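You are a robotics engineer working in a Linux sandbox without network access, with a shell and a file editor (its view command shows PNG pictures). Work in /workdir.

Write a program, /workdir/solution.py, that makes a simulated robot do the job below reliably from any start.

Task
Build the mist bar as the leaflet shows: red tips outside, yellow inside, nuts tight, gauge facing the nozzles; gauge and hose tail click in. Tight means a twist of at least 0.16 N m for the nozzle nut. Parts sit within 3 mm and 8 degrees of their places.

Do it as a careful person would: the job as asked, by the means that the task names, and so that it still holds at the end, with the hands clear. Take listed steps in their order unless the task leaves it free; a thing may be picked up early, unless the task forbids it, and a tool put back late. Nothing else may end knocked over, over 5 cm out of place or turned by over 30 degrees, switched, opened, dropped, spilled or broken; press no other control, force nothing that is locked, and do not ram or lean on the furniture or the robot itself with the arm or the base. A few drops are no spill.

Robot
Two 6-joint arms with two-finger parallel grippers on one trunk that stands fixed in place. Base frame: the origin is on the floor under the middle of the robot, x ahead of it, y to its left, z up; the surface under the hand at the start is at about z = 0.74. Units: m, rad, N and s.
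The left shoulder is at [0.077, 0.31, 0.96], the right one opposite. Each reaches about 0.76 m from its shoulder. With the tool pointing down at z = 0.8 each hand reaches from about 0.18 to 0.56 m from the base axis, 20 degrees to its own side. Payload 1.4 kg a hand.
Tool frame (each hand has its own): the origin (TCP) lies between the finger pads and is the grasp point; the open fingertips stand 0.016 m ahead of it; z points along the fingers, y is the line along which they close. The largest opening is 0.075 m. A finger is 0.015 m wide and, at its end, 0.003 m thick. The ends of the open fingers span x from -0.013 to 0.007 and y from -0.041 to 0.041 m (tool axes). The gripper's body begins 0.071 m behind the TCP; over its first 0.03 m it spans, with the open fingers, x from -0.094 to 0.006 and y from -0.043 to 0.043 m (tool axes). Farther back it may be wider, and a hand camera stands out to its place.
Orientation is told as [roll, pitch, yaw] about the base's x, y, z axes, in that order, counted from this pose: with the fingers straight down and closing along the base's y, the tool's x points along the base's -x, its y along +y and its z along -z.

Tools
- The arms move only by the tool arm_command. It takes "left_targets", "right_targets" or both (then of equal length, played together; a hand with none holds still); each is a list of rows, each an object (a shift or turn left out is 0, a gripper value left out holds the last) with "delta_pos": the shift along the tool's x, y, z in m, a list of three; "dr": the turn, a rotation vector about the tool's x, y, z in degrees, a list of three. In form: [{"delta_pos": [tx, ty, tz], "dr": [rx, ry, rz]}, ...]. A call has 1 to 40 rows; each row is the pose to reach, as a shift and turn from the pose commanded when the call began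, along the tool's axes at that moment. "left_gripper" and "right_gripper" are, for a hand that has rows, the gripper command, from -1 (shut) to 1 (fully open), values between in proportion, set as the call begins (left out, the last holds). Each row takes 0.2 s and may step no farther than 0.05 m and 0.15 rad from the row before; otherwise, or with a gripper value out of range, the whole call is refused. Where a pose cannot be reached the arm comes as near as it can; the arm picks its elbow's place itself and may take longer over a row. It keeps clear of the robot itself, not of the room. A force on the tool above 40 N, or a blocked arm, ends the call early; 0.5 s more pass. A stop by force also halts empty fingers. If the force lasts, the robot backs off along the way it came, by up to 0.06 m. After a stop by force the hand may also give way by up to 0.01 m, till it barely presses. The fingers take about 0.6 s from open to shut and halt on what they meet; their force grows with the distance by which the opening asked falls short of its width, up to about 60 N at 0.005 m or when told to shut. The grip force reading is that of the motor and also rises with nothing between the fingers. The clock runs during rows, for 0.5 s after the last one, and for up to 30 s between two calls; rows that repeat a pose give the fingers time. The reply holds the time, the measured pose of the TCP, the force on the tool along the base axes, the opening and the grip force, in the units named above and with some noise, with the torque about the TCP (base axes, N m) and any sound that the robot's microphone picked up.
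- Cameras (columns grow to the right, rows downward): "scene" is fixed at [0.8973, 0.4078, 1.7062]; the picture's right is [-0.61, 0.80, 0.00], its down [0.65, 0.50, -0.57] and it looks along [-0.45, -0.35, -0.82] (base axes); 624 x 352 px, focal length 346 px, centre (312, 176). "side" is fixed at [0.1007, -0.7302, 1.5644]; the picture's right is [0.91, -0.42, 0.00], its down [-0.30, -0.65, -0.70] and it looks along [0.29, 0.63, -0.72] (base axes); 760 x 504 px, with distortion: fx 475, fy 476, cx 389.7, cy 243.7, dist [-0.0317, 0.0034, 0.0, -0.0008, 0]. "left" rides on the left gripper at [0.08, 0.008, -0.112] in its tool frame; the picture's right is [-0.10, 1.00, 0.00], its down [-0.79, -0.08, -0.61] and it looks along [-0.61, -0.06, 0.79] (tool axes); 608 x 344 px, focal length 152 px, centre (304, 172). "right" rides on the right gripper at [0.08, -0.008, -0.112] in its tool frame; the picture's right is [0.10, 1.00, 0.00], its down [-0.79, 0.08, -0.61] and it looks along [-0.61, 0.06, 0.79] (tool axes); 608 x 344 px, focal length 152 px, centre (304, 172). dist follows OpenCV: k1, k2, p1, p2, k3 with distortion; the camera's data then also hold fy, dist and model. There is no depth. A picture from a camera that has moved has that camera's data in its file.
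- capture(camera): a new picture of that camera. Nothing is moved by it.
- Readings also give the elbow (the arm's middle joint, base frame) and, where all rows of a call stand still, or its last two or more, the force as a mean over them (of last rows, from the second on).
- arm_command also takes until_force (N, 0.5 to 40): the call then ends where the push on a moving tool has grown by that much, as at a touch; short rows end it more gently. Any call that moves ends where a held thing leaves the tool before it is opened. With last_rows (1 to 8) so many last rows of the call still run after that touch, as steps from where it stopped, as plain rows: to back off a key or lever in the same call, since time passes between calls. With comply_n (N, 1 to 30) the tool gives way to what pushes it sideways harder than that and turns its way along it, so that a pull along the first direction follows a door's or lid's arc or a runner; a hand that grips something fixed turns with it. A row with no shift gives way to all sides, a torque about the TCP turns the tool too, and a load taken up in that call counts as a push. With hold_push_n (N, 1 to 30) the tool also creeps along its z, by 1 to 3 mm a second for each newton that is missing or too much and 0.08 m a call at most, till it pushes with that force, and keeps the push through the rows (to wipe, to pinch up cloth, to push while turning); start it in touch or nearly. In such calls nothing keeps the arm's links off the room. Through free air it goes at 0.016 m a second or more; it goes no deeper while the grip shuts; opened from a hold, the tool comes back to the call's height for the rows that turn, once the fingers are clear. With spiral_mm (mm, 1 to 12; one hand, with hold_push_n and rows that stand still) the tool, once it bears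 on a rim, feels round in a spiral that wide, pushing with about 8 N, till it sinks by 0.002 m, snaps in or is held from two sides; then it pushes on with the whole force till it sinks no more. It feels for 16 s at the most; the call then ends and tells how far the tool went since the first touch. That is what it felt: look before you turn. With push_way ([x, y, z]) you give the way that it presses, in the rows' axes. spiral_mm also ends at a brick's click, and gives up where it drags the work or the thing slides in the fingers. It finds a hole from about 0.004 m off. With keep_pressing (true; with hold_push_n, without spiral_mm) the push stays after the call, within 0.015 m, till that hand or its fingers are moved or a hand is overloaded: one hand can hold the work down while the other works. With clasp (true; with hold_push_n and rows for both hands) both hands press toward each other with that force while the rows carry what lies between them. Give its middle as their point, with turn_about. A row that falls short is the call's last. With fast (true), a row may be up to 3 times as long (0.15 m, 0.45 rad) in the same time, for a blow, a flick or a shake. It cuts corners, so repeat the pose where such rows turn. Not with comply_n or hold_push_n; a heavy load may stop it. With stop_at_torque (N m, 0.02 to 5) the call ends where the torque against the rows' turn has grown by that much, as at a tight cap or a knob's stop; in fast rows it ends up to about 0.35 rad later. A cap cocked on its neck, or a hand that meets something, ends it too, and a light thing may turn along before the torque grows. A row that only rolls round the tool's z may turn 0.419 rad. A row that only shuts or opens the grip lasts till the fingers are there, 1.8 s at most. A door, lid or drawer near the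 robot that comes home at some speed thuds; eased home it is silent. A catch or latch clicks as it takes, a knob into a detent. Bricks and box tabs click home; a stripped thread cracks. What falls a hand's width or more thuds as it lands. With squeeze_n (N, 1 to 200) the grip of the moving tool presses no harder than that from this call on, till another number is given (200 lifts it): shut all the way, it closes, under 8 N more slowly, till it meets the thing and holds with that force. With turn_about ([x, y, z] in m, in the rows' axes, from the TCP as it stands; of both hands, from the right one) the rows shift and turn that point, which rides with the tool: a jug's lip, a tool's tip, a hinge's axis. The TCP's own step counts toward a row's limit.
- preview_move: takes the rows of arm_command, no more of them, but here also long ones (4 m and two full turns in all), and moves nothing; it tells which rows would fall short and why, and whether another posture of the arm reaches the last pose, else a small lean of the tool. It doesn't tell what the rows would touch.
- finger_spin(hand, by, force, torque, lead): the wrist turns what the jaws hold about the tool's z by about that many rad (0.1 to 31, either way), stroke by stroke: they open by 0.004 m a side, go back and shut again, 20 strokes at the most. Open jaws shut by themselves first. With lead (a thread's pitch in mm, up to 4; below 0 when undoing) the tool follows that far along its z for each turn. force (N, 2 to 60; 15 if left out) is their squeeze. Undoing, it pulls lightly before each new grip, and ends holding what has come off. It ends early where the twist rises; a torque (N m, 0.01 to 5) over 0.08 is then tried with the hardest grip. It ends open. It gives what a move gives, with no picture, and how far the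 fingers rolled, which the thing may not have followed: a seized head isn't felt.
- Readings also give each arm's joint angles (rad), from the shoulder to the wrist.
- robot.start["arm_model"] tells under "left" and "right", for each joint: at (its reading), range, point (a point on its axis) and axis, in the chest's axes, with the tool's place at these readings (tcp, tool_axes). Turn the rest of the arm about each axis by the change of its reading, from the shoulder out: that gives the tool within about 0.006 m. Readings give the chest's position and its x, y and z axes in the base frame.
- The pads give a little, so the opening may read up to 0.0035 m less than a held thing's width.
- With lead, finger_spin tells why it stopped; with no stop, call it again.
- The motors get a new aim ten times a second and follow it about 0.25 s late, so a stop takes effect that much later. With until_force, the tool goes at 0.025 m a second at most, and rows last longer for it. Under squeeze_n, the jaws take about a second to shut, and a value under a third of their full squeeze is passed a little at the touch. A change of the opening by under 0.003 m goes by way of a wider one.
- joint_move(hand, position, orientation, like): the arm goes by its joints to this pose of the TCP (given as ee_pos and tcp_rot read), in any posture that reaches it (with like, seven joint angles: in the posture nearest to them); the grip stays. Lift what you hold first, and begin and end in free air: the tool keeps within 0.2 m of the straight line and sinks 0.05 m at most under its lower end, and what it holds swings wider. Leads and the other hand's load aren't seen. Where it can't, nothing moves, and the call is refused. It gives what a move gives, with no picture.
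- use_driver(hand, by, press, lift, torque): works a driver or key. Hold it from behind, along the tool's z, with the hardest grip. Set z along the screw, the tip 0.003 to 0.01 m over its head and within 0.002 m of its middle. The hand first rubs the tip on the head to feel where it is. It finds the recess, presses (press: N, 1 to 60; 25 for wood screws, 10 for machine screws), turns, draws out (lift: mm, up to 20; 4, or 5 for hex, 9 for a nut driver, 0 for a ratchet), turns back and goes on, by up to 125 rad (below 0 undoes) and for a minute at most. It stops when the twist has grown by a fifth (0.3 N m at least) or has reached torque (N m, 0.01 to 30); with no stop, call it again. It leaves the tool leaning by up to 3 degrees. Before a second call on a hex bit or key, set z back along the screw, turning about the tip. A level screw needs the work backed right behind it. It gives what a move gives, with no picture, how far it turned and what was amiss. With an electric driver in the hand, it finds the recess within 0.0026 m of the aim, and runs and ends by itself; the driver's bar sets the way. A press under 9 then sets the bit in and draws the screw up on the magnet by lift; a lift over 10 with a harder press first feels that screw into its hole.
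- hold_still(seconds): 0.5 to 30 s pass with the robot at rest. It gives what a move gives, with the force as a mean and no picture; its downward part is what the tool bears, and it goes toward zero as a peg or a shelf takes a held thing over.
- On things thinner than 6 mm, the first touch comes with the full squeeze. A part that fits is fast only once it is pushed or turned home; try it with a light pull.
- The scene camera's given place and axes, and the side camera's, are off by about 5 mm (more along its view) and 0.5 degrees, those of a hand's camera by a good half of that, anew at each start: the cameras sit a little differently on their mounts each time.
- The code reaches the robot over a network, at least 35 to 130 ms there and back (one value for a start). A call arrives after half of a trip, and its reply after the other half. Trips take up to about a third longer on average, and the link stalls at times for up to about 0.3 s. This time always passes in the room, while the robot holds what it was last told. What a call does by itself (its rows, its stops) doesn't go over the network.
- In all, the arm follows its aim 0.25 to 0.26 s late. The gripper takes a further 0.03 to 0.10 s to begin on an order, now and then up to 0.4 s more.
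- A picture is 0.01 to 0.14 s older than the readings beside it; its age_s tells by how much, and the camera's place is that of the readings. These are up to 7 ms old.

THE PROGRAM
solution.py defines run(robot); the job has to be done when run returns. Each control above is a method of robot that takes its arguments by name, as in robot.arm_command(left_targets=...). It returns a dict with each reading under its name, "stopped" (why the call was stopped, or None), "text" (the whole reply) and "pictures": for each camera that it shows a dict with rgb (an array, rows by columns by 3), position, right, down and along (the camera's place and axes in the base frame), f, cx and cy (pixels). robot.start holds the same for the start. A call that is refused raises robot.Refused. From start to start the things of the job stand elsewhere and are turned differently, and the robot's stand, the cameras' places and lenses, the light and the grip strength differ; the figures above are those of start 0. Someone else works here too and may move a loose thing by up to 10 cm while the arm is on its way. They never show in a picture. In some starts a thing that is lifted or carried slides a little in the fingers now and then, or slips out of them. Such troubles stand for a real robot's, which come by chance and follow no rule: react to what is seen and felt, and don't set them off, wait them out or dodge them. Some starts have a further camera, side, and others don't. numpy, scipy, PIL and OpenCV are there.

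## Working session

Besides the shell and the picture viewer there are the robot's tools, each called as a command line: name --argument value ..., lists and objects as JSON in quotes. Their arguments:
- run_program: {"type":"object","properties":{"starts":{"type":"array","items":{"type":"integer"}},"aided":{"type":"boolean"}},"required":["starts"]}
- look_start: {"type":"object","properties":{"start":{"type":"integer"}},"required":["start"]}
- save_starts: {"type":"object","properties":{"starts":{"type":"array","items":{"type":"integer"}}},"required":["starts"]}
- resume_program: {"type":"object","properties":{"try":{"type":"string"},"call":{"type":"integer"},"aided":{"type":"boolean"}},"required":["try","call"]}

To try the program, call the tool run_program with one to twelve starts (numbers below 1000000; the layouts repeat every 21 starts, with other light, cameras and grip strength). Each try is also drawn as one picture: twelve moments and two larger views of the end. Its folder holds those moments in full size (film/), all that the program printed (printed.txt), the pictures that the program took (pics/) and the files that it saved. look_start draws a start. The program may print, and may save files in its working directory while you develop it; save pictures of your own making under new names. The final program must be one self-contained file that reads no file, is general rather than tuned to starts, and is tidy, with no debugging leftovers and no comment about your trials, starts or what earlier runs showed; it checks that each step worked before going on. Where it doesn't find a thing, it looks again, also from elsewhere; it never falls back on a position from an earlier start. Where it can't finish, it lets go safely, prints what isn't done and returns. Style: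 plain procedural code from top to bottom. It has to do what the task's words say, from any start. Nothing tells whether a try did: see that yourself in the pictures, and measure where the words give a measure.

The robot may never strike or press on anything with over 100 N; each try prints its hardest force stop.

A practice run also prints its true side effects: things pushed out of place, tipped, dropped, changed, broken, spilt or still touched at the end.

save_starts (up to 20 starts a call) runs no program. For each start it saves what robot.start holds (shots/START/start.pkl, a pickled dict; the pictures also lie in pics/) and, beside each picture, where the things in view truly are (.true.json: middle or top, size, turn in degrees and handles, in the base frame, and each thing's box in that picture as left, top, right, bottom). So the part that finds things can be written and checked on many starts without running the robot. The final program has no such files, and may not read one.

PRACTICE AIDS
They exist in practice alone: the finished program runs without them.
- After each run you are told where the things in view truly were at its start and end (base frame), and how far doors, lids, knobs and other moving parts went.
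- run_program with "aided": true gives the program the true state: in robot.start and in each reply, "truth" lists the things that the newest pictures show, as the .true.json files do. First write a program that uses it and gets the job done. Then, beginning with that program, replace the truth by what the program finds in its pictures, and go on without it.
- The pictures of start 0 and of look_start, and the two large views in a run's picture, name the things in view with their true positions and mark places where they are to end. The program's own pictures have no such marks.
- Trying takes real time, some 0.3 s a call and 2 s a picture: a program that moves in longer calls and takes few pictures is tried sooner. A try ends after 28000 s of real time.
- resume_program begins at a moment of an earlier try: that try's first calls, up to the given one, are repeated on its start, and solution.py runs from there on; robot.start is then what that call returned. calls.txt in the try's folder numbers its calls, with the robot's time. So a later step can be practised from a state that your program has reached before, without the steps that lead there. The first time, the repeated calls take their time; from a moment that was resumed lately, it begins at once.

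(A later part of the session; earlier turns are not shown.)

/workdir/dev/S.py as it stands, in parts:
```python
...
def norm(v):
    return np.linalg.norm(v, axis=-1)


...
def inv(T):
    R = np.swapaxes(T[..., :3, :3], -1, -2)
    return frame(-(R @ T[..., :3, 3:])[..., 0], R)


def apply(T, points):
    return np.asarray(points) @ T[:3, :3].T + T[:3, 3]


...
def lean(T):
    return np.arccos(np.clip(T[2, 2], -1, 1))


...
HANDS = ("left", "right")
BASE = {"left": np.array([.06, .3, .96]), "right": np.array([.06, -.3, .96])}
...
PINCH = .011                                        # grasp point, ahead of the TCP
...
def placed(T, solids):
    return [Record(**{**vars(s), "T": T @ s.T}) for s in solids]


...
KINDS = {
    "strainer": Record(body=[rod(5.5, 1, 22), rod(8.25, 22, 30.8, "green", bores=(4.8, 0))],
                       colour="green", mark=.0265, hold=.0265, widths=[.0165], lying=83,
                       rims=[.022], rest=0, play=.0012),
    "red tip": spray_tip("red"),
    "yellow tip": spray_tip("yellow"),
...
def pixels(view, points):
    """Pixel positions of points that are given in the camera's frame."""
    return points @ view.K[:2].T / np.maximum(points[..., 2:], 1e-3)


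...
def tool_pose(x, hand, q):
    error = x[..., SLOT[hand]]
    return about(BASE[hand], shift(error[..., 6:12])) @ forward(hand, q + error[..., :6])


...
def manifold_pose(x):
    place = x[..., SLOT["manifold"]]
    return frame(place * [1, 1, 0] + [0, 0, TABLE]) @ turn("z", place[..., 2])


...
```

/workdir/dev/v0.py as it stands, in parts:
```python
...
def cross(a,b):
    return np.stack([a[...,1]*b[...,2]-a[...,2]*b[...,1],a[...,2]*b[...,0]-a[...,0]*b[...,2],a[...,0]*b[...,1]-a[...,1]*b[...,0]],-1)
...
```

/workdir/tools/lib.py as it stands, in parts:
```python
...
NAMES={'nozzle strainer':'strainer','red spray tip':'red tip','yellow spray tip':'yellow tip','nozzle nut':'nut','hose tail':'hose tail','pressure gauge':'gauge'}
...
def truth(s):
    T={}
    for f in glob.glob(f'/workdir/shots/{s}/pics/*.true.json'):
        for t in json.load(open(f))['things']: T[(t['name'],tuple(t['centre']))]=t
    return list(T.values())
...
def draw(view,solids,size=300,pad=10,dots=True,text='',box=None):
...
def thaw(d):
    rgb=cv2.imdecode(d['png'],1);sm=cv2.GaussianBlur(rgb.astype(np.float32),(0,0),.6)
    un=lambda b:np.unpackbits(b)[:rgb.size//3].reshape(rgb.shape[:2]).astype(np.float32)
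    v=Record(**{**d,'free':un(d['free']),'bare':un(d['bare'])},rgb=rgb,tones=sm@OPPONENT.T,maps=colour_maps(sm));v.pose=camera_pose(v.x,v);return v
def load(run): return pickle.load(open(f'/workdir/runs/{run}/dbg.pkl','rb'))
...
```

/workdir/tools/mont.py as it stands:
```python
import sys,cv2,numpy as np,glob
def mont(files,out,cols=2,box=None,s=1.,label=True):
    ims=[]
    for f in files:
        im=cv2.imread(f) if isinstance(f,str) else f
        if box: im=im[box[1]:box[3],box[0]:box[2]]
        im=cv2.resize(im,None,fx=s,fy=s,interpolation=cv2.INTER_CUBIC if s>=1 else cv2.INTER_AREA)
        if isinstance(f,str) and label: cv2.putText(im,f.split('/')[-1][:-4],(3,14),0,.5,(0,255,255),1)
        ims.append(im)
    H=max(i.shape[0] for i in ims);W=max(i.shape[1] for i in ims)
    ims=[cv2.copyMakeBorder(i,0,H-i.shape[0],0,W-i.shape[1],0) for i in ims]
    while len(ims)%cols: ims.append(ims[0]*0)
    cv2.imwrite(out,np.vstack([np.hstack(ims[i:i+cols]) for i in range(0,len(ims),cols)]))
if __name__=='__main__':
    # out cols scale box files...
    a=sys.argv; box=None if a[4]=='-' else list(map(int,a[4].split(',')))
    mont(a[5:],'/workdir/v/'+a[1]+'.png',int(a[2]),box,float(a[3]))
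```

```bash
cd /workdir; awk '$1>=0' runs/015_start14/out.txt | grep -E "STEP|stroke|turned| nut TRUE|!" | sed 's/  */ /g; s/\[ /[/g; s/ \]/]/g; s/the commanded pose is now the measured one//' | cut -c1-170 | sed -n '/STEP 8/,$p' | head -110
```

```text
1091 STEP 8 nut call 639
1140 stroke right 19 60
1152 turned 107 0.0284 [-0.2, -0.02, 0.09] [-3.7, -3.9, 0.8] 
1164 turned 215 0.0283 [-0.05, -0.23, 0.05] [-8.4, -5.4, -0.3] 
1174 turned 322 0.0282 [-0.03, -0.08, 0.08] [-4.7, -5.2, -0.1] 
1187 turned 430 0.0283 [-0.08, -0.15, 0.07] [-6.2, -4.2, -1.1] 
1198 turned 538 0.0281 [-0.12, 0.01, 0.06] [-5.4, -3.9, -0.2] 
1208 nut TRUE [0.4 0.1 3.] tilt 0 yaw 23.0 man [0.624, -0.004] 101.0
1208 stroke right 19 60
1220 turned 645 0.0282 [-0.03, -0.05, 0.02] [-6.4, -4.4, -0.4] 
1231 turned 753 0.0281 [-0.13, -0.03, 0.06] [-5.3, -3.6, -0.3] 
1243 turned 860 0.0281 [-0.33, 0.1, 0.03] [0.3, -0.6, -1.7] 
1253 turned 967 0.0281 [-0.27, 0.1, 0.05] [-1.6, -3.4, -0.9] 
1265 turned 1074 0.0279 [-0.26, 0.12, -0.01] [1.6, -0.5, 0.6] 
1274 nut TRUE [0.5 -0. -0.] tilt 0 yaw -152.0 man [0.625, -0.004] 101.0
1274 stroke right 19 60
1284 ! right stopped in row 22 (right hand): the torque grew by the amount asked;  {} [3.3, 2.4, 2.0]
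1284 turned 1170 0.0273 [-0.05, 0.07, -0.06] [3.3, 2.4, 2.0] 
1289 nut TRUE [0.5 0. -0.] tilt 0 yaw 125.0 man [0.625, -0.004] 101.0
1289 stroke right 19 60
1303 turned 1277 0.0282 [-0.01, 0.06, 0.51] [-4.8, -5.0, -1.2] 
1311 ! right stopped in row 6 (right hand): the torque grew by the amount asked;  {} [-7.0, -0.3, -0.4]
1311 turned 1278 0.0281 [0.11, -0.07, -0.05] [-7.0, -0.3, -0.4] 
1315 nut TRUE [0.7 0.7 -0.] tilt 0 yaw 127.0 man [0.624, -0.005] 100.0
1315 STEP 9 nut call 717
1357 stroke right 17 60
1369 turned 95 0.0273 [0.24, -0.17, 0.07] [-8.6, -6.5, -0.6] 
1379 turned 191 0.0281 [-0.08, -0.03, 0.12] [-3.8, -5.1, 0.1] 
1389 turned 285 0.0278 [-0.17, -0.02, 0.11] [-4.0, -4.0, 0.4] 
1399 turned 381 0.0271 [0.07, -0.04, 0.03] [-9.0, -6.0, 0.7] 
1408 turned 476 0.0281 [-0.07, 0.0, 0.08] [-7.2, -6.4, 1.2] 
1418 nut TRUE [-0.2 -0.1 3.] tilt 0 yaw -9.0 man [0.624, -0.005] 100.0
1418 stroke right 17 60
1428 turned 572 0.0278 [0.18, -0.16, 0.07] [-9.0, -6.7, 0.3] 
1438 turned 667 0.0269 [0.11, -0.22, 0.1] [-8.5, -6.3, 0.9] 
1449 turned 763 0.0281 [0.04, 0.02, 0.07] [-6.6, -5.8, 0.1] 
1458 turned 858 0.0279 [0.03, 0.06, 0.08] [-7.6, -6.1, 0.5] 
1468 turned 954 0.0269 [-0.07, 0.24, 0.09] [-3.3, -2.6, 1.3] 
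1478 nut TRUE [-0.2 -0.1 1.] tilt 0 yaw -129.0 man [0.624, -0.005] 100.0
1478 stroke right 17 60
1489 turned 1049 0.0281 [-0.11, -0.04, 0.04] [-4.0, -4.2, -0.2] 
1497 ! right stopped in row 14 (right hand): the torque grew by the amount asked;  {} [-0.9, -0.5, 1.4]
1497 turned 1101 0.0278 [0.12, 0.02, -0.07] [-0.9, -0.5, 1.4] 
1502 nut TRUE [-0.2 -0.2 -0.] tilt 0 yaw 105.0 man [0.623, -0.006] 99.0
1502 stroke right 17 60
1516 turned 1196 0.0263 [0.11, -0.08, 0.13] [-8.0, -4.3, 0.5] 
1525 turned 1291 0.0279 [-0.2, -0.01, 0.2] [-0.4, -2.5, -1.1] 
1535 turned 1387 0.0277 [-0.18, 0.06, 0.14] [-3.2, -4.7, 0.2] 
1545 turned 1482 0.0277 [-0.05, -0.09, 0.16] [-8.3, -6.3, 0.9] 
1557 turned 1578 0.0278 [0.05, -0.03, 0.24] [-7.0, -6.4, 1.1] 
1566 nut TRUE [0.2 0.6 -0.] tilt 0 yaw 77.0 man [0.622, -0.007] 98.0
1566 stroke right 17 55
1576 turned 1673 0.0278 [-0.19, 0.15, 0.13] [1.0, -1.1, 0.0] 
1586 turned 1768 0.0279 [-0.1, -0.01, 0.25] [-5.4, -5.4, 0.7] 
1593 ! right stopped in row 5 (right hand): the torque grew by the amount asked;  {} [-3.1, -0.1, -1.8]
1593 turned 1768 0.0272 [0.06, -0.05, -0.06] [-3.1, -0.1, -1.8] 
1597 nut TRUE [-0.6 0.4 -0.] tilt 0 yaw 76.0 man [0.621, -0.007] 98.0
1597 stroke right 17 55
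1608 turned 1863 0.0279 [-0.05, 0.0, 0.27] [-4.6, -5.1, -0.8] 
1618 turned 1959 0.0264 [0.1, -0.03, 0.24] [-4.2, -7.3, -2.0] 
1629 ! right stopped in row 20 (right hand): the held thing left the tool;  {} [1.2, -0.5, 1.6]
1629 turned 2058 0.0023 [-0.02, 0.0, 0.0] [1.2, -0.5, 1.6] 
1633 nut TRUE [-2.9 4.7 -0.] tilt 0 yaw 69.0 man [0.611, -0.013] 91.0
1633 STEP 10 nut call 829
1679 stroke left 19 60
1700 turned 107 0.0281 [-0.03, 0.18, 0.06] [3.4, -0.4, -1.1] 
1712 turned 214 0.0281 [-0.02, 0.09, 0.1] [-7.3, 1.1, -0.7] 
1723 turned 322 0.0281 [-0.06, 0.04, 0.08] [-7.1, 2.2, 0.1] 
1734 turned 429 0.0281 [-0.04, 0.13, 0.12] [-6.3, 0.5, 0.3] 
1746 turned 536 0.0281 [-0.05, -0.08, 0.1] [-8.9, 3.2, 0.2] 
1755 nut TRUE [-0.2 -0.3 3.] tilt 0 yaw 118.0 man [0.611, -0.013] 91.0
1755 stroke left 19 60
1766 turned 643 0.0281 [-0.08, 0.05, 0.02] [-0.3, 1.5, -0.1] 
1776 turned 750 0.0281 [-0.1, 0.12, 0.06] [-7.1, 1.5, -0.1] 
1787 turned 858 0.0281 [-0.09, 0.05, 0.07] [-6.1, 0.6, 0.7] 
1797 turned 965 0.0281 [-0.06, 0.09, 0.12] [-6.3, 1.8, 0.1] 
1807 turned 1072 0.0281 [0.07, 0.04, 0.32] [-8.2, 2.3, 1.6] 
1817 nut TRUE [-0.2 -0.3 -0.] tilt 0 yaw -55.0 man [0.611, -0.013] 91.0
1817 stroke left 19 60
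1828 ! left stopped in row 22 (left hand): the held thing left the tool;  {} [2.3, 1.4, 2.9]
1828 turned 1178 0.0 [-0.01, 0.08, 0.0] [2.3, 1.4, 2.9] 
1833 nut TRUE [-0.1 -0.2 -0.] tilt 0 yaw -68.0 man [0.613, -0.014] 90.0
1833 stroke left 18 60
1848 ! left stopped in row 14 (left hand): the torque grew by the amount asked;  {} [-1.3, 0.5, 1.0]
1848 turned 1225 0.0269 [-0.12, 0.06, -0.06] [-1.3, 0.5, 1.0] 
1852 nut TRUE [-0. -0. -0.] tilt 0 yaw -65.0 man [0.615, -0.014] 89.0
1852 STEP 11 nut call 908
1904 stroke left 19 55
1916 turned 108 0.0282 [-0.19, 0.08, 0.12] [-6.9, 0.9, 0.2] 
1927 turned 215 0.0282 [-0.14, 0.05, 0.04] [-7.5, 0.4, -0.5] 
1936 turned 322 0.0281 [-0.13, 0.18, 0.08] [-6.3, -0.1, 0.5] 
1947 turned 430 0.0279 [0.03, -0.04, 0.07] [-2.6, 0.6, 0.3] 
1958 turned 537 0.0277 [-0.13, 0.16, 0.09] [-7.1, 0.0, 0.4] 
1967 nut TRUE [0.4 -0.3 3.] tilt 0 yaw 135.0 man [0.614, -0.013] 89.0
1967 stroke left 19 55
1978 turned 645 0.0275 [0.0, 0.15, 0.07] [-7.4, 0.9, 1.4] 
1988 turned 751 0.0274 [-0.2, 0.25, 0.04] [-7.0, 0.8, -1.2] 
2000 turned 859 0.0272 [-0.18, 0.19, 0.03] [-2.8, 0.8, 0.4] 
2010 turned 967 0.0272 [-0.21, -0.07, 0.11] [-7.7, 0.9, -0.2] 
2021 turned 1074 0.0272 [0.04, -0.15, 0.3] [-9.2, 0.8, 0.7] 
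2030 nut TRUE [0.4 0.6 -0.] tilt 0 yaw -38.0 man [0.614, -0.013] 90.0
2030 stroke left 19 55
2041 turned 1180 0.0282 [0.08, -0.04, 0.49] [-9.0, 0.8, 1.4] 
2049 ! left stopped in row 6 (left hand): the torque grew by the amount asked;  {} [-6.8, 6.3, -2.8]
2049 turned 1182 0.0283 [0.09, -0.05, -0.08] [-6.8, 6.3, -2.8] 
2053 nut TRUE [-0.7 0.4 -0.] tilt 0 yaw -57.0 man [0.614, -0.012] 90.0
2053 stroke left 19 55
2062 ! left stopped in row 9 (left hand): the torque grew by the amount asked;  {} [-1.0, 2.4, -2.2]
2062 turned 1205 0.0276 [0.12, -0.14, -0.23] [-1.0, 2.4, -2.2] 
2067 nut TRUE [-0.7 0.1 -0.] tilt 0 yaw -57.0 man [0.614, -0.012] 90.0
```

```bash
cd /workdir; cat > tools/dips.py <<'E'
# bias of the seen foot against truth, along (forward, left, up) of the tool's heading
from lib import *
import re
num=lambda s:np.array(s.split(),float)
for run in sys.argv[1:]:
    D=load(run);V=[v for v in D['views'] if v.get('held')];tv=np.array([v['clock'] for v in V]);rows=[]
    for l in open(f'runs/{run}/out.txt'):
        if 'STEP' in l: step=l.split('STEP')[1].split('call')[0];cur=[];rows.append(cur)
        m=re.search(r'dip .*foot \[(.*?)\] TRUE \[(.*?)\] tilt (\d+)',l)
        if m:
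            v=V[np.abs(tv-float(l.split()[0])).argmin()];T=tool_pose(v['x'],v['camera'],v['q']);y=T[:3,1]*[1,1,0];y/=norm(y)
            cur.append((np.array([np.cross(y,[0,0,1]),y,[0,0,1]]),num(m[1]),manifold_pose(v['x'])[:3,:3],num(m[2]),180-np.degrees(lean(T)),int(m[3])))
        m=re.search(r'seated.*TRUE \[(.*?)\]',l)
        if m:
            for cur in rows:
                if cur:
                    E=np.array([A@(R@(t-num(m[1])*[1,1,0])-f) for A,f,R,t,_,_ in cur]);print(run[4:],step,'n',len(E),'tilt %.0f'%cur[0][4],'first',E[0].round(1),'mean',E.mean(0).round(1),'sd',E.std(0).round(1))
            rows=[]
E
python tools/dips.py 015_start1 015_start3 015_start14 015_start15
```

```text
start1  0 strainer  n 1 tilt 25 first [ 1.   0.5 -0.2] mean [ 1.   0.5 -0.2] sd [0. 0. 0.]
start1  1 strainer  n 1 tilt 20 first [ 1.3  0.2 -1.3] mean [ 1.3  0.2 -1.3] sd [0. 0. 0.]
start1  2 strainer  n 3 tilt 20 first [ 3.6  0.9 -0.9] mean [ 1.5  0.6 -0.4] sd [1.8 0.2 0.6]
start1  3 strainer  n 2 tilt 25 first [-0.3 -0.7  0. ] mean [-0.5 -0.4  0.1] sd [0.2 0.3 0.1]
start1  4 red tip  n 6 tilt 15 first [ 2.3  0.4 -0.1] mean [ 2.5  0.5 -0.2] sd [0.2 0.2 0.1]
start1  5 red tip  n 1 tilt 48 first [-0.7  0.7  0.1] mean [-0.7  0.7  0.1] sd [0. 0. 0.]
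start1  6 yellow tip  n 3 tilt 20 first [ 2.1  0.7 -0.7] mean [ 1.8  0.5 -0.1] sd [0.2 0.3 0.4]
start3  0 strainer  n 1 tilt 20 first [ 0.1 -0.5  0.2] mean [ 0.1 -0.5  0.2] sd [0. 0. 0.]
start3  1 strainer  n 1 tilt 15 first [ 0.4  0.6 -0.7] mean [ 0.4  0.6 -0.7] sd [0. 0. 0.]
start3  2 strainer  n 10 tilt 47 first [ 7.2 -0.8  3.2] mean [ 0.9 -0.3  0.8] sd [4.3 0.3 1.8]
start3  3 strainer  n 5 tilt 29 first [2.1 0.2 0.3] mean [2.2 0.5 0.1] sd [3.  0.2 0.7]
start3  4 red tip  n 30 tilt 25 first [ 2.5 -0.9 -0.5] mean [ 1.5 -0.4 -0.3] sd [1.4 0.3 0.3]
start3  4 red tip  n 1 tilt 20 first [-0.3  0.3 -0.2] mean [-0.3  0.3 -0.2] sd [0. 0. 0.]
start3  5 red tip  n 30 tilt 26 first [ 2.7 -0.1 -0.8] mean [ 1.6  0.4 -0.9] sd [1.1 0.3 0.4]
start3  5 red tip  n 30 tilt 25 first [-0.9 -0.  -0.8] mean [ 1.   0.4 -0.5] sd [1.4 0.4 0.4]
start3  5 red tip  n 2 tilt 20 first [ 2.   0.4 -0.1] mean [0.7 0.7 0.2] sd [1.3 0.3 0.3]
start3  6 yellow tip  n 30 tilt 22 first [ 1.9  0.6 -1.2] mean [ 1.8  0.5 -0.7] sd [0.7 0.3 0.4]
start3  6 yellow tip  n 30 tilt 22 first [ 2.6  0.4 -0.3] mean [ 1.5  0.6 -0.6] sd [0.4 0.3 0.3]
start3  6 yellow tip  n 30 tilt 15 first [ 1.2  0.3 -0.4] mean [ 1.4  0.7 -1. ] sd [0.9 0.3 0.4]
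start3  6 yellow tip  n 2 tilt 15 first [0.3 0.1 0.5] mean [0.5 0.4 0.6] sd [0.3 0.3 0.1]
start14  0 strainer  n 1 tilt 40 first [-3.2 -0.3 -0.1] mean [-3.2 -0.3 -0.1] sd [0. 0. 0.]
start14  1 strainer  n 1 tilt 47 first [ 1.2 -0.4  0.1] mean [ 1.2 -0.4  0.1] sd [0. 0. 0.]
start14  2 strainer  n 2 tilt 41 first [ 0.4  0.5 -0.6] mean [ 0.2  0.6 -0.6] sd [0.2 0.1 0. ]
start14  3 strainer  n 1 tilt 35 first [-0.3  0.2 -0.4] mean [-0.3  0.2 -0.4] sd [0. 0. 0.]
start14  4 red tip  n 2 tilt 42 first [-1.3 -0.1  0.3] mean [-1.2 -0.   0.6] sd [0.1 0.1 0.3]
start14  5 red tip  n 30 tilt 35 first [-0.5  0.7 -1.2] mean [-0.4  0.4 -0.8] sd [0.2 0.3 0.2]
start14  5 red tip  n 2 tilt 35 first [0.1 0.8 0.8] mean [0.4 0.6 0.9] sd [0.3 0.2 0.1]
start14  6 yellow tip  n 30 tilt 44 first [1.4 0.7 0.1] mean [ 0.7  0.9 -0.4] sd [1.1 0.3 0.5]
start14  6 yellow tip  n 3 tilt 51 first [-1.4  0.8  0.1] mean [-1.4  0.9  0.1] sd [0.2 0.2 0. ]
start14  7 yellow tip  n 4 tilt 42 first [-2.4  0.3  0.6] mean [-2.1  0.4  0.8] sd [0.2 0.1 0.2]
start14  8 nut  n 1 tilt 40 first [-2.8 -0.9  0. ] mean [-2.8 -0.9  0. ] sd [0. 0. 0.]
start14  9 nut  n 1 tilt 44 first [-2.5  0.3  0.2] mean [-2.5  0.3  0.2] sd [0. 0. 0.]
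start14  10 nut  n 2 tilt 47 first [-0.2  0.5  1.1] mean [-1.4  0.6  0.9] sd [1.1 0.1 0.2]
start14  11 nut  n 3 tilt 35 first [ 0.3  0.4 -0.6] mean [ 0.2  0.7 -0.4] sd [0.4 0.3 0.3]
start14  12 hose tail  n 1 tilt 40 first [-2.  -0.4 -0.4] mean [-2.  -0.4 -0.4] sd [0. 0. 0.]
start14  13 gauge  n 2 tilt 30 first [-2.4 -0.6  0.4] mean [-2.1 -0.9  0.2] sd [0.4 0.3 0.2]
start15  0 strainer  n 1 tilt 25 first [ 0.1  0.4 -0.4] mean [ 0.1  0.4 -0.4] sd [0. 0. 0.]
start15  1 strainer  n 1 tilt 25 first [ 0.3  0.1 -1.1] mean [ 0.3  0.1 -1.1] sd [0. 0. 0.]
start15  2 strainer  n 1 tilt 36 first [-0.8 -0.2  0.9] mean [-0.8 -0.2  0.9] sd [0. 0. 0.]
```

```bash
cd /workdir; cat > tools/q21.py <<'E'
# mean in-hand pictures with the first in-hand estimate
from lib import *
ims=[]
for run,a,b in (('015_start1',403,444),('015_start1',565,755),('015_start1',790,945),('015_start3',460,595),('015_start3',1120,1310),('015_start3',1590,1790),('015_start14',0,9999)):
    V=[d for d in load(run)['views'] if a<d['clock']<b and d.get('held') and 'tip' in d['held'][0]]
    for W in ([V] if b<9999 else [[d for d in V if d['held'][0]==k][6:40] for k in ('red tip','yellow tip')]):
        v=thaw(W[0]);v.rgb=np.clip(np.mean([cv2.imdecode(d['png'],1) for d in W],0)*1.5,0,255).astype(np.uint8)
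        T=tool_pose(v.x,v.camera,v.q);u=pixels(v,apply(inv(v.pose)@T,[0,0,PINCH])).astype(int)
        ims.append(draw(v,placed(T@v.held[1],KINDS[v.held[0]].body),380,text='%s %d'%(run[4:],180-np.degrees(lean(T))),box=(u[0]-14,u[1]-19,u[0]+14,u[1]+9)))
mont(ims,'v/a.png',4)
E
rm -f v/a.png; python tools/q21.py
```

```text
(no output)
```

View /workdir/v/a.png

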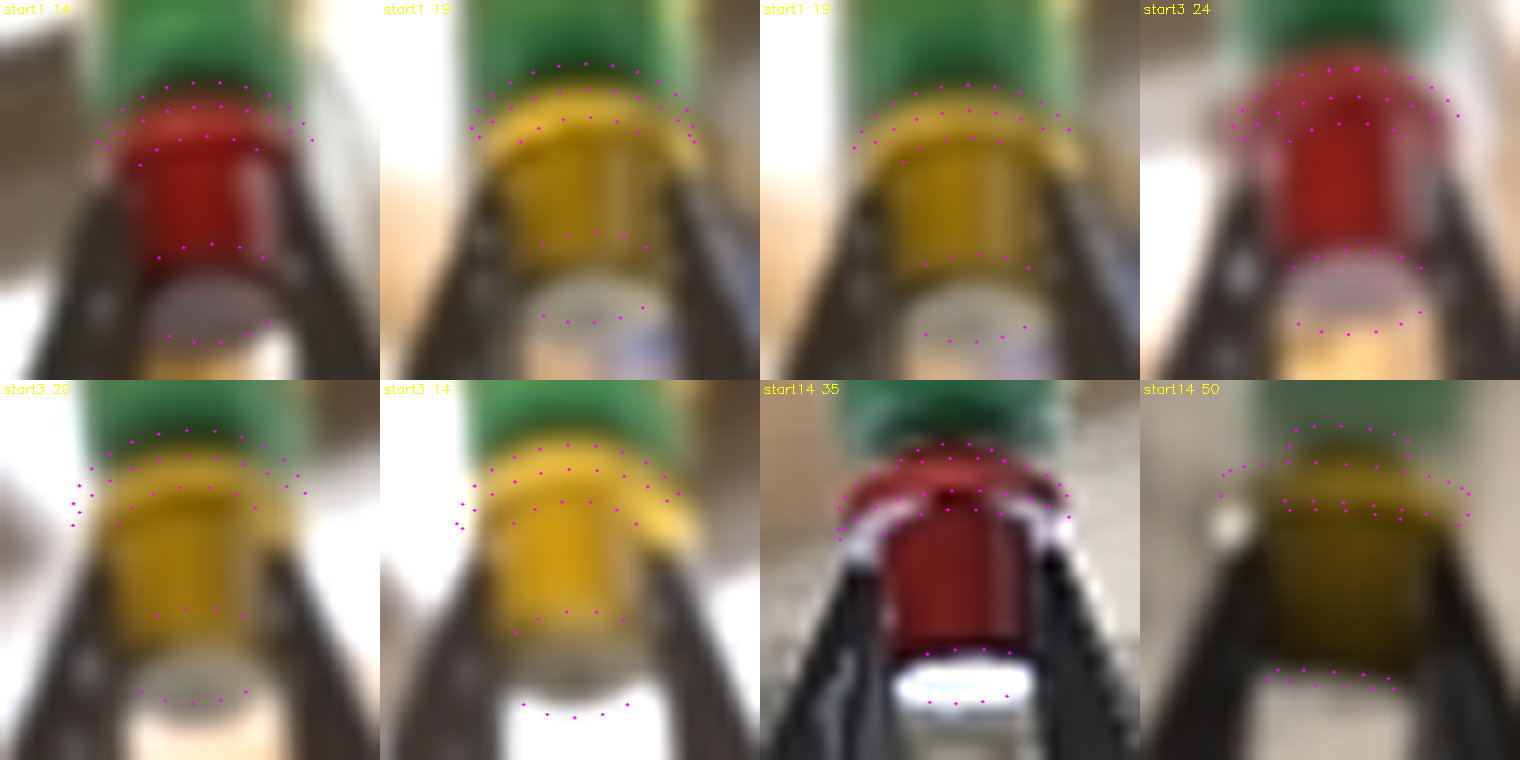

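```bash
cd /workdir; grep -l "route(" tools/*.py; cat $(grep -l "route(" tools/*.py | tail -1); python - <<'E'
import sys;sys.path.insert(0,'tools')
from lib import *
for s in range(21):
    T=truth(s);m=[t for t in T if 'manif' in t['name']][0]
    print(s,m['centre'][:2],m['yaw'],[(t['name'][:10],t['centre'],round(min(norm((t['centre']-BASE[h])[:2]) for h in HANDS),3)) for t in T if t['name'] in NAMES and min(norm((t['centre']-BASE[h])[:2]) for h in HANDS)>.68],len([t for t in T if t['name'] in NAMES]))
E
```

```text
tools/q10.py
from lib import *
import io
def job(f):
    DBG.quiet=True;c='/tmp/w_'+f[5:]
    if not os.path.exists(c):
        w,V,T=surveyed(f[5:]);find_furniture(w,V);find_parts(w,V,[k for k,_ in STEPS]);w.robot=None;pickle.dump(w,open(c,'wb'))
    w=pickle.load(open(c,'rb'));DBG.quiet=False;o=[f[9:],len(w.parts),'bx',(w.x[6]*1e3).round()];t0=time.time()
    for i,(k,seat) in enumerate(STEPS):
        P=[p for p in w.parts if p.kind==k]
        if not P: continue
        p=min(P,key=lambda p:min(norm(mark(p)-BASE[h]) for h in HANDS));DBG.out=io.StringIO();r=route(w,p,seat);l=DBG.out.getvalue().split();l=l[l.index('tilt')-1:] if r else l
        o.append(f'{k[0]}:{l[0][0]}{l[2]}/{l[5]}'+('VIA' if r.stop is not None else '') if r else k[0]+':NONE')
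        w.parts=[q for q in w.parts if q is not p];w.fitted[i]=k,seat
    return ' '.join(map(str,o+[round(time.time()-t0)]))
if __name__=='__main__':
    import multiprocessing as mp
    for o in mp.Pool(2).imap(job,sorted(glob.glob(f'runs/{sys.argv[1]}_*'))): print(o)
0 [0.515, -0.003] -89.0 [] 14
1 [0.534, 0.052] -93.0 [('red spray ', [0.727, 0.132, 0.749], np.float64(0.688))] 14
2 [0.521, -0.004] -87.0 [] 14
3 [0.518, 0.088] -90.0 [] 14
4 [0.593, -0.021] -95.0 [] 14
5 [0.582, 0.082] -94.0 [] 14
6 [0.518, -0.011] -88.0 [] 14
7 [0.505, -0.068] -128.0 [] 14
8 [0.495, 0.048] -138.0 [('nozzle str', [0.788, 0.465, 0.755], np.float64(0.746)), ('red spray ', [0.773, 0.237, 0.757], np.float64(0.716)), ('yellow spr', [0.748, 0.132, 0.757], np.float64(0.708)), ('nozzle str', [0.761, 0.402, 0.763], np.float64(0.708)), ('pressure g', [0.795, 0.178, 0.787], np.float64(0.745))] 14
9 [0.395, -0.21] 87.0 [] 14
10 [0.581, 0.036] -89.0 [] 14
11 [0.517, 0.195] -90.0 [] 14
12 [0.589, -0.008] 6.0 [('pressure g', [0.789, 0.249, 0.779], np.float64(0.731))] 14
13 [0.543, 0.195] 81.0 [] 14
14 [0.625, -0.002] 101.0 [] 14
15 [0.581, 0.016] -88.0 [('nozzle str', [0.696, 0.013, 0.755], np.float64(0.698))] 14
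16 [0.519, -0.106] 89.0 [('yellow spr', [0.757, 0.126, 0.749], np.float64(0.718)), ('nozzle str', [0.744, 0.18, 0.755], np.float64(0.694))] 14
17 [0.463, -0.219] 161.0 [('nozzle str', [0.686, 0.028, 0.755], np.float64(0.683))] 14
18 [0.528, 0.125] 89.0 [] 14
19 [0.524, 0.103] -91.0 [] 14
20 [0.517, 0.138] 87.0 [('yellow spr', [0.796, 0.43, 0.749], np.float64(0.747))] 14
```

```bash
cd /workdir; python - <<'E'
import sys;sys.path.insert(0,'tools')
from lib import *
for run,a,b in (('015_start1',1120,1140),('015_start3',2245,2275)):
    D=load(run);x=[v for v in D['views'] if v['clock']<b][-1]['x']
    for f in D['follows']:
        if a<f['clock']<b:
            P=tool_pose(x,f['hand'],f['path'])[:,:3,3];c=[c for c in D['calls'] if c['clock']==f['clock']][0];print(round(f['clock']),P[0].round(3),P[:,2].max().round(3),P[-1].round(3),c['gap'])
E
tools/g 015_start3 2235 2275 "held|foot|!" | tail -8; tools/g 015_start1 930 955 "lower|held|bring|set" | tail
```

```text
1121 [0.494 0.014 0.848] 0.848 [0.494 0.016 0.844] 0.0105
1123 [0.492 0.015 0.851] 0.873 [0.492 0.015 0.873] 0.0105
1130 [0.491 0.018 0.87 ] 0.87 [0.354 0.344 0.772] 0.0105
1135 [0.353 0.347 0.776] 0.805 [0.353 0.347 0.805] 0.0265
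1139 [0.353 0.347 0.804] 0.978 [0.231 0.508 0.971] 0.0105
2247 [0.486 0.055 0.841] 0.85 [0.488 0.055 0.845] 0.0105
2250 [0.489 0.055 0.85 ] 0.851 [0.487 0.056 0.846] 0.0105
2253 [0.486 0.056 0.848] 0.851 [0.488 0.056 0.846] 0.0105
2254 [0.488 0.055 0.855] 0.878 [0.488 0.055 0.878] 0.0105
2259 [0.486 0.057 0.879] 0.908 [0.486 0.057 0.908] 0.0264
2267 [0.485 0.059 0.904] 0.978 [0.231 0.508 0.971] 0.009
2270 [0.231 0.51  0.973] 0.978 [0.304 0.413 0.971] 0.009
2273 [0.305 0.414 0.97 ] 0.978 [0.328 0.282 0.971] 0.009
2244 held 0.29 0.42 0.64 [0.3 -0.3 0.2 0.4] [-1.8 0.2 -1.2 179.3] 0.0105 err [-0.1 -0.4 -0.5] tilt 2 yaw -176.0
2244 foot [-0.4 -0.6 0.7] in 0.53 TRUE [0.3 -0.6 -0.] tilt 2 yaw -176.0
2247 held 0.28 0.48 0.64 [-0.3 -0.2 -0.1 0.7] [-1.7 0.1 -1.1 243.5] 0.0105 err [0.7 0.2 1.7] tilt 2 yaw -176.0
2247 dip 27 aim [0.1 -0.] foot [2.2 -0.8 7.1] TRUE [1.2 1.4 6.] tilt 2 yaw -176.0
2250 held 0.31 0.50 0.72 [-0.4 0. -0.2 0.4] [-2. 0.1 -1. 200.8] 0.0105 err [0.1 -0.5 1.1] tilt 1 yaw -176.0
2250 dip 28 aim [0.1 -0.] foot [-2.2 0. 6.8] TRUE [-0.7 -1.7 6.] tilt 1 yaw -176.0
2253 held 0.39 0.58 0.65 [0.1 -0.3 0.1 0.2] [-1.7 0. -0.9 254.5] 0.0105 err [1. 0.4 1.2] tilt 1 yaw -177.0
2253 dip 29 aim [0.1 -0.] foot [1.3 -0.8 9.7] TRUE [1.2 0.4 9.] tilt 1 yaw -177.0
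 931 held 0.39 0.52 0.65 [-0.8 -0.1 -0.5 1.3] [-0.9 -0.1 -1. 123.] 0.0105 err [-0.1 -0.4 0.4] tilt 6 yaw -42.0
 937 held 0.46 0.54 0.67 [-0.9 -0.1 -0.6 1.7] [-1. -0.2 -1.1 105.1] 0.0105 err [-0.9 0.5 -0.1] tilt 7 yaw -42.0
 939 bring cost 0.1
 944 held 0.20 0.28 0.54 [-0.7 -0.1 -0.5 0.3] [-1.1 -0.1 -1.1 48.5] 0.0105 err [0.1 1.1 0.2] tilt 6 yaw -14.0
 944 bring cost 0.1
 948 lower -2.0 0.5
 952 set down err [13.5 0.1 8.9] tilt 103 yaw -160.0
```

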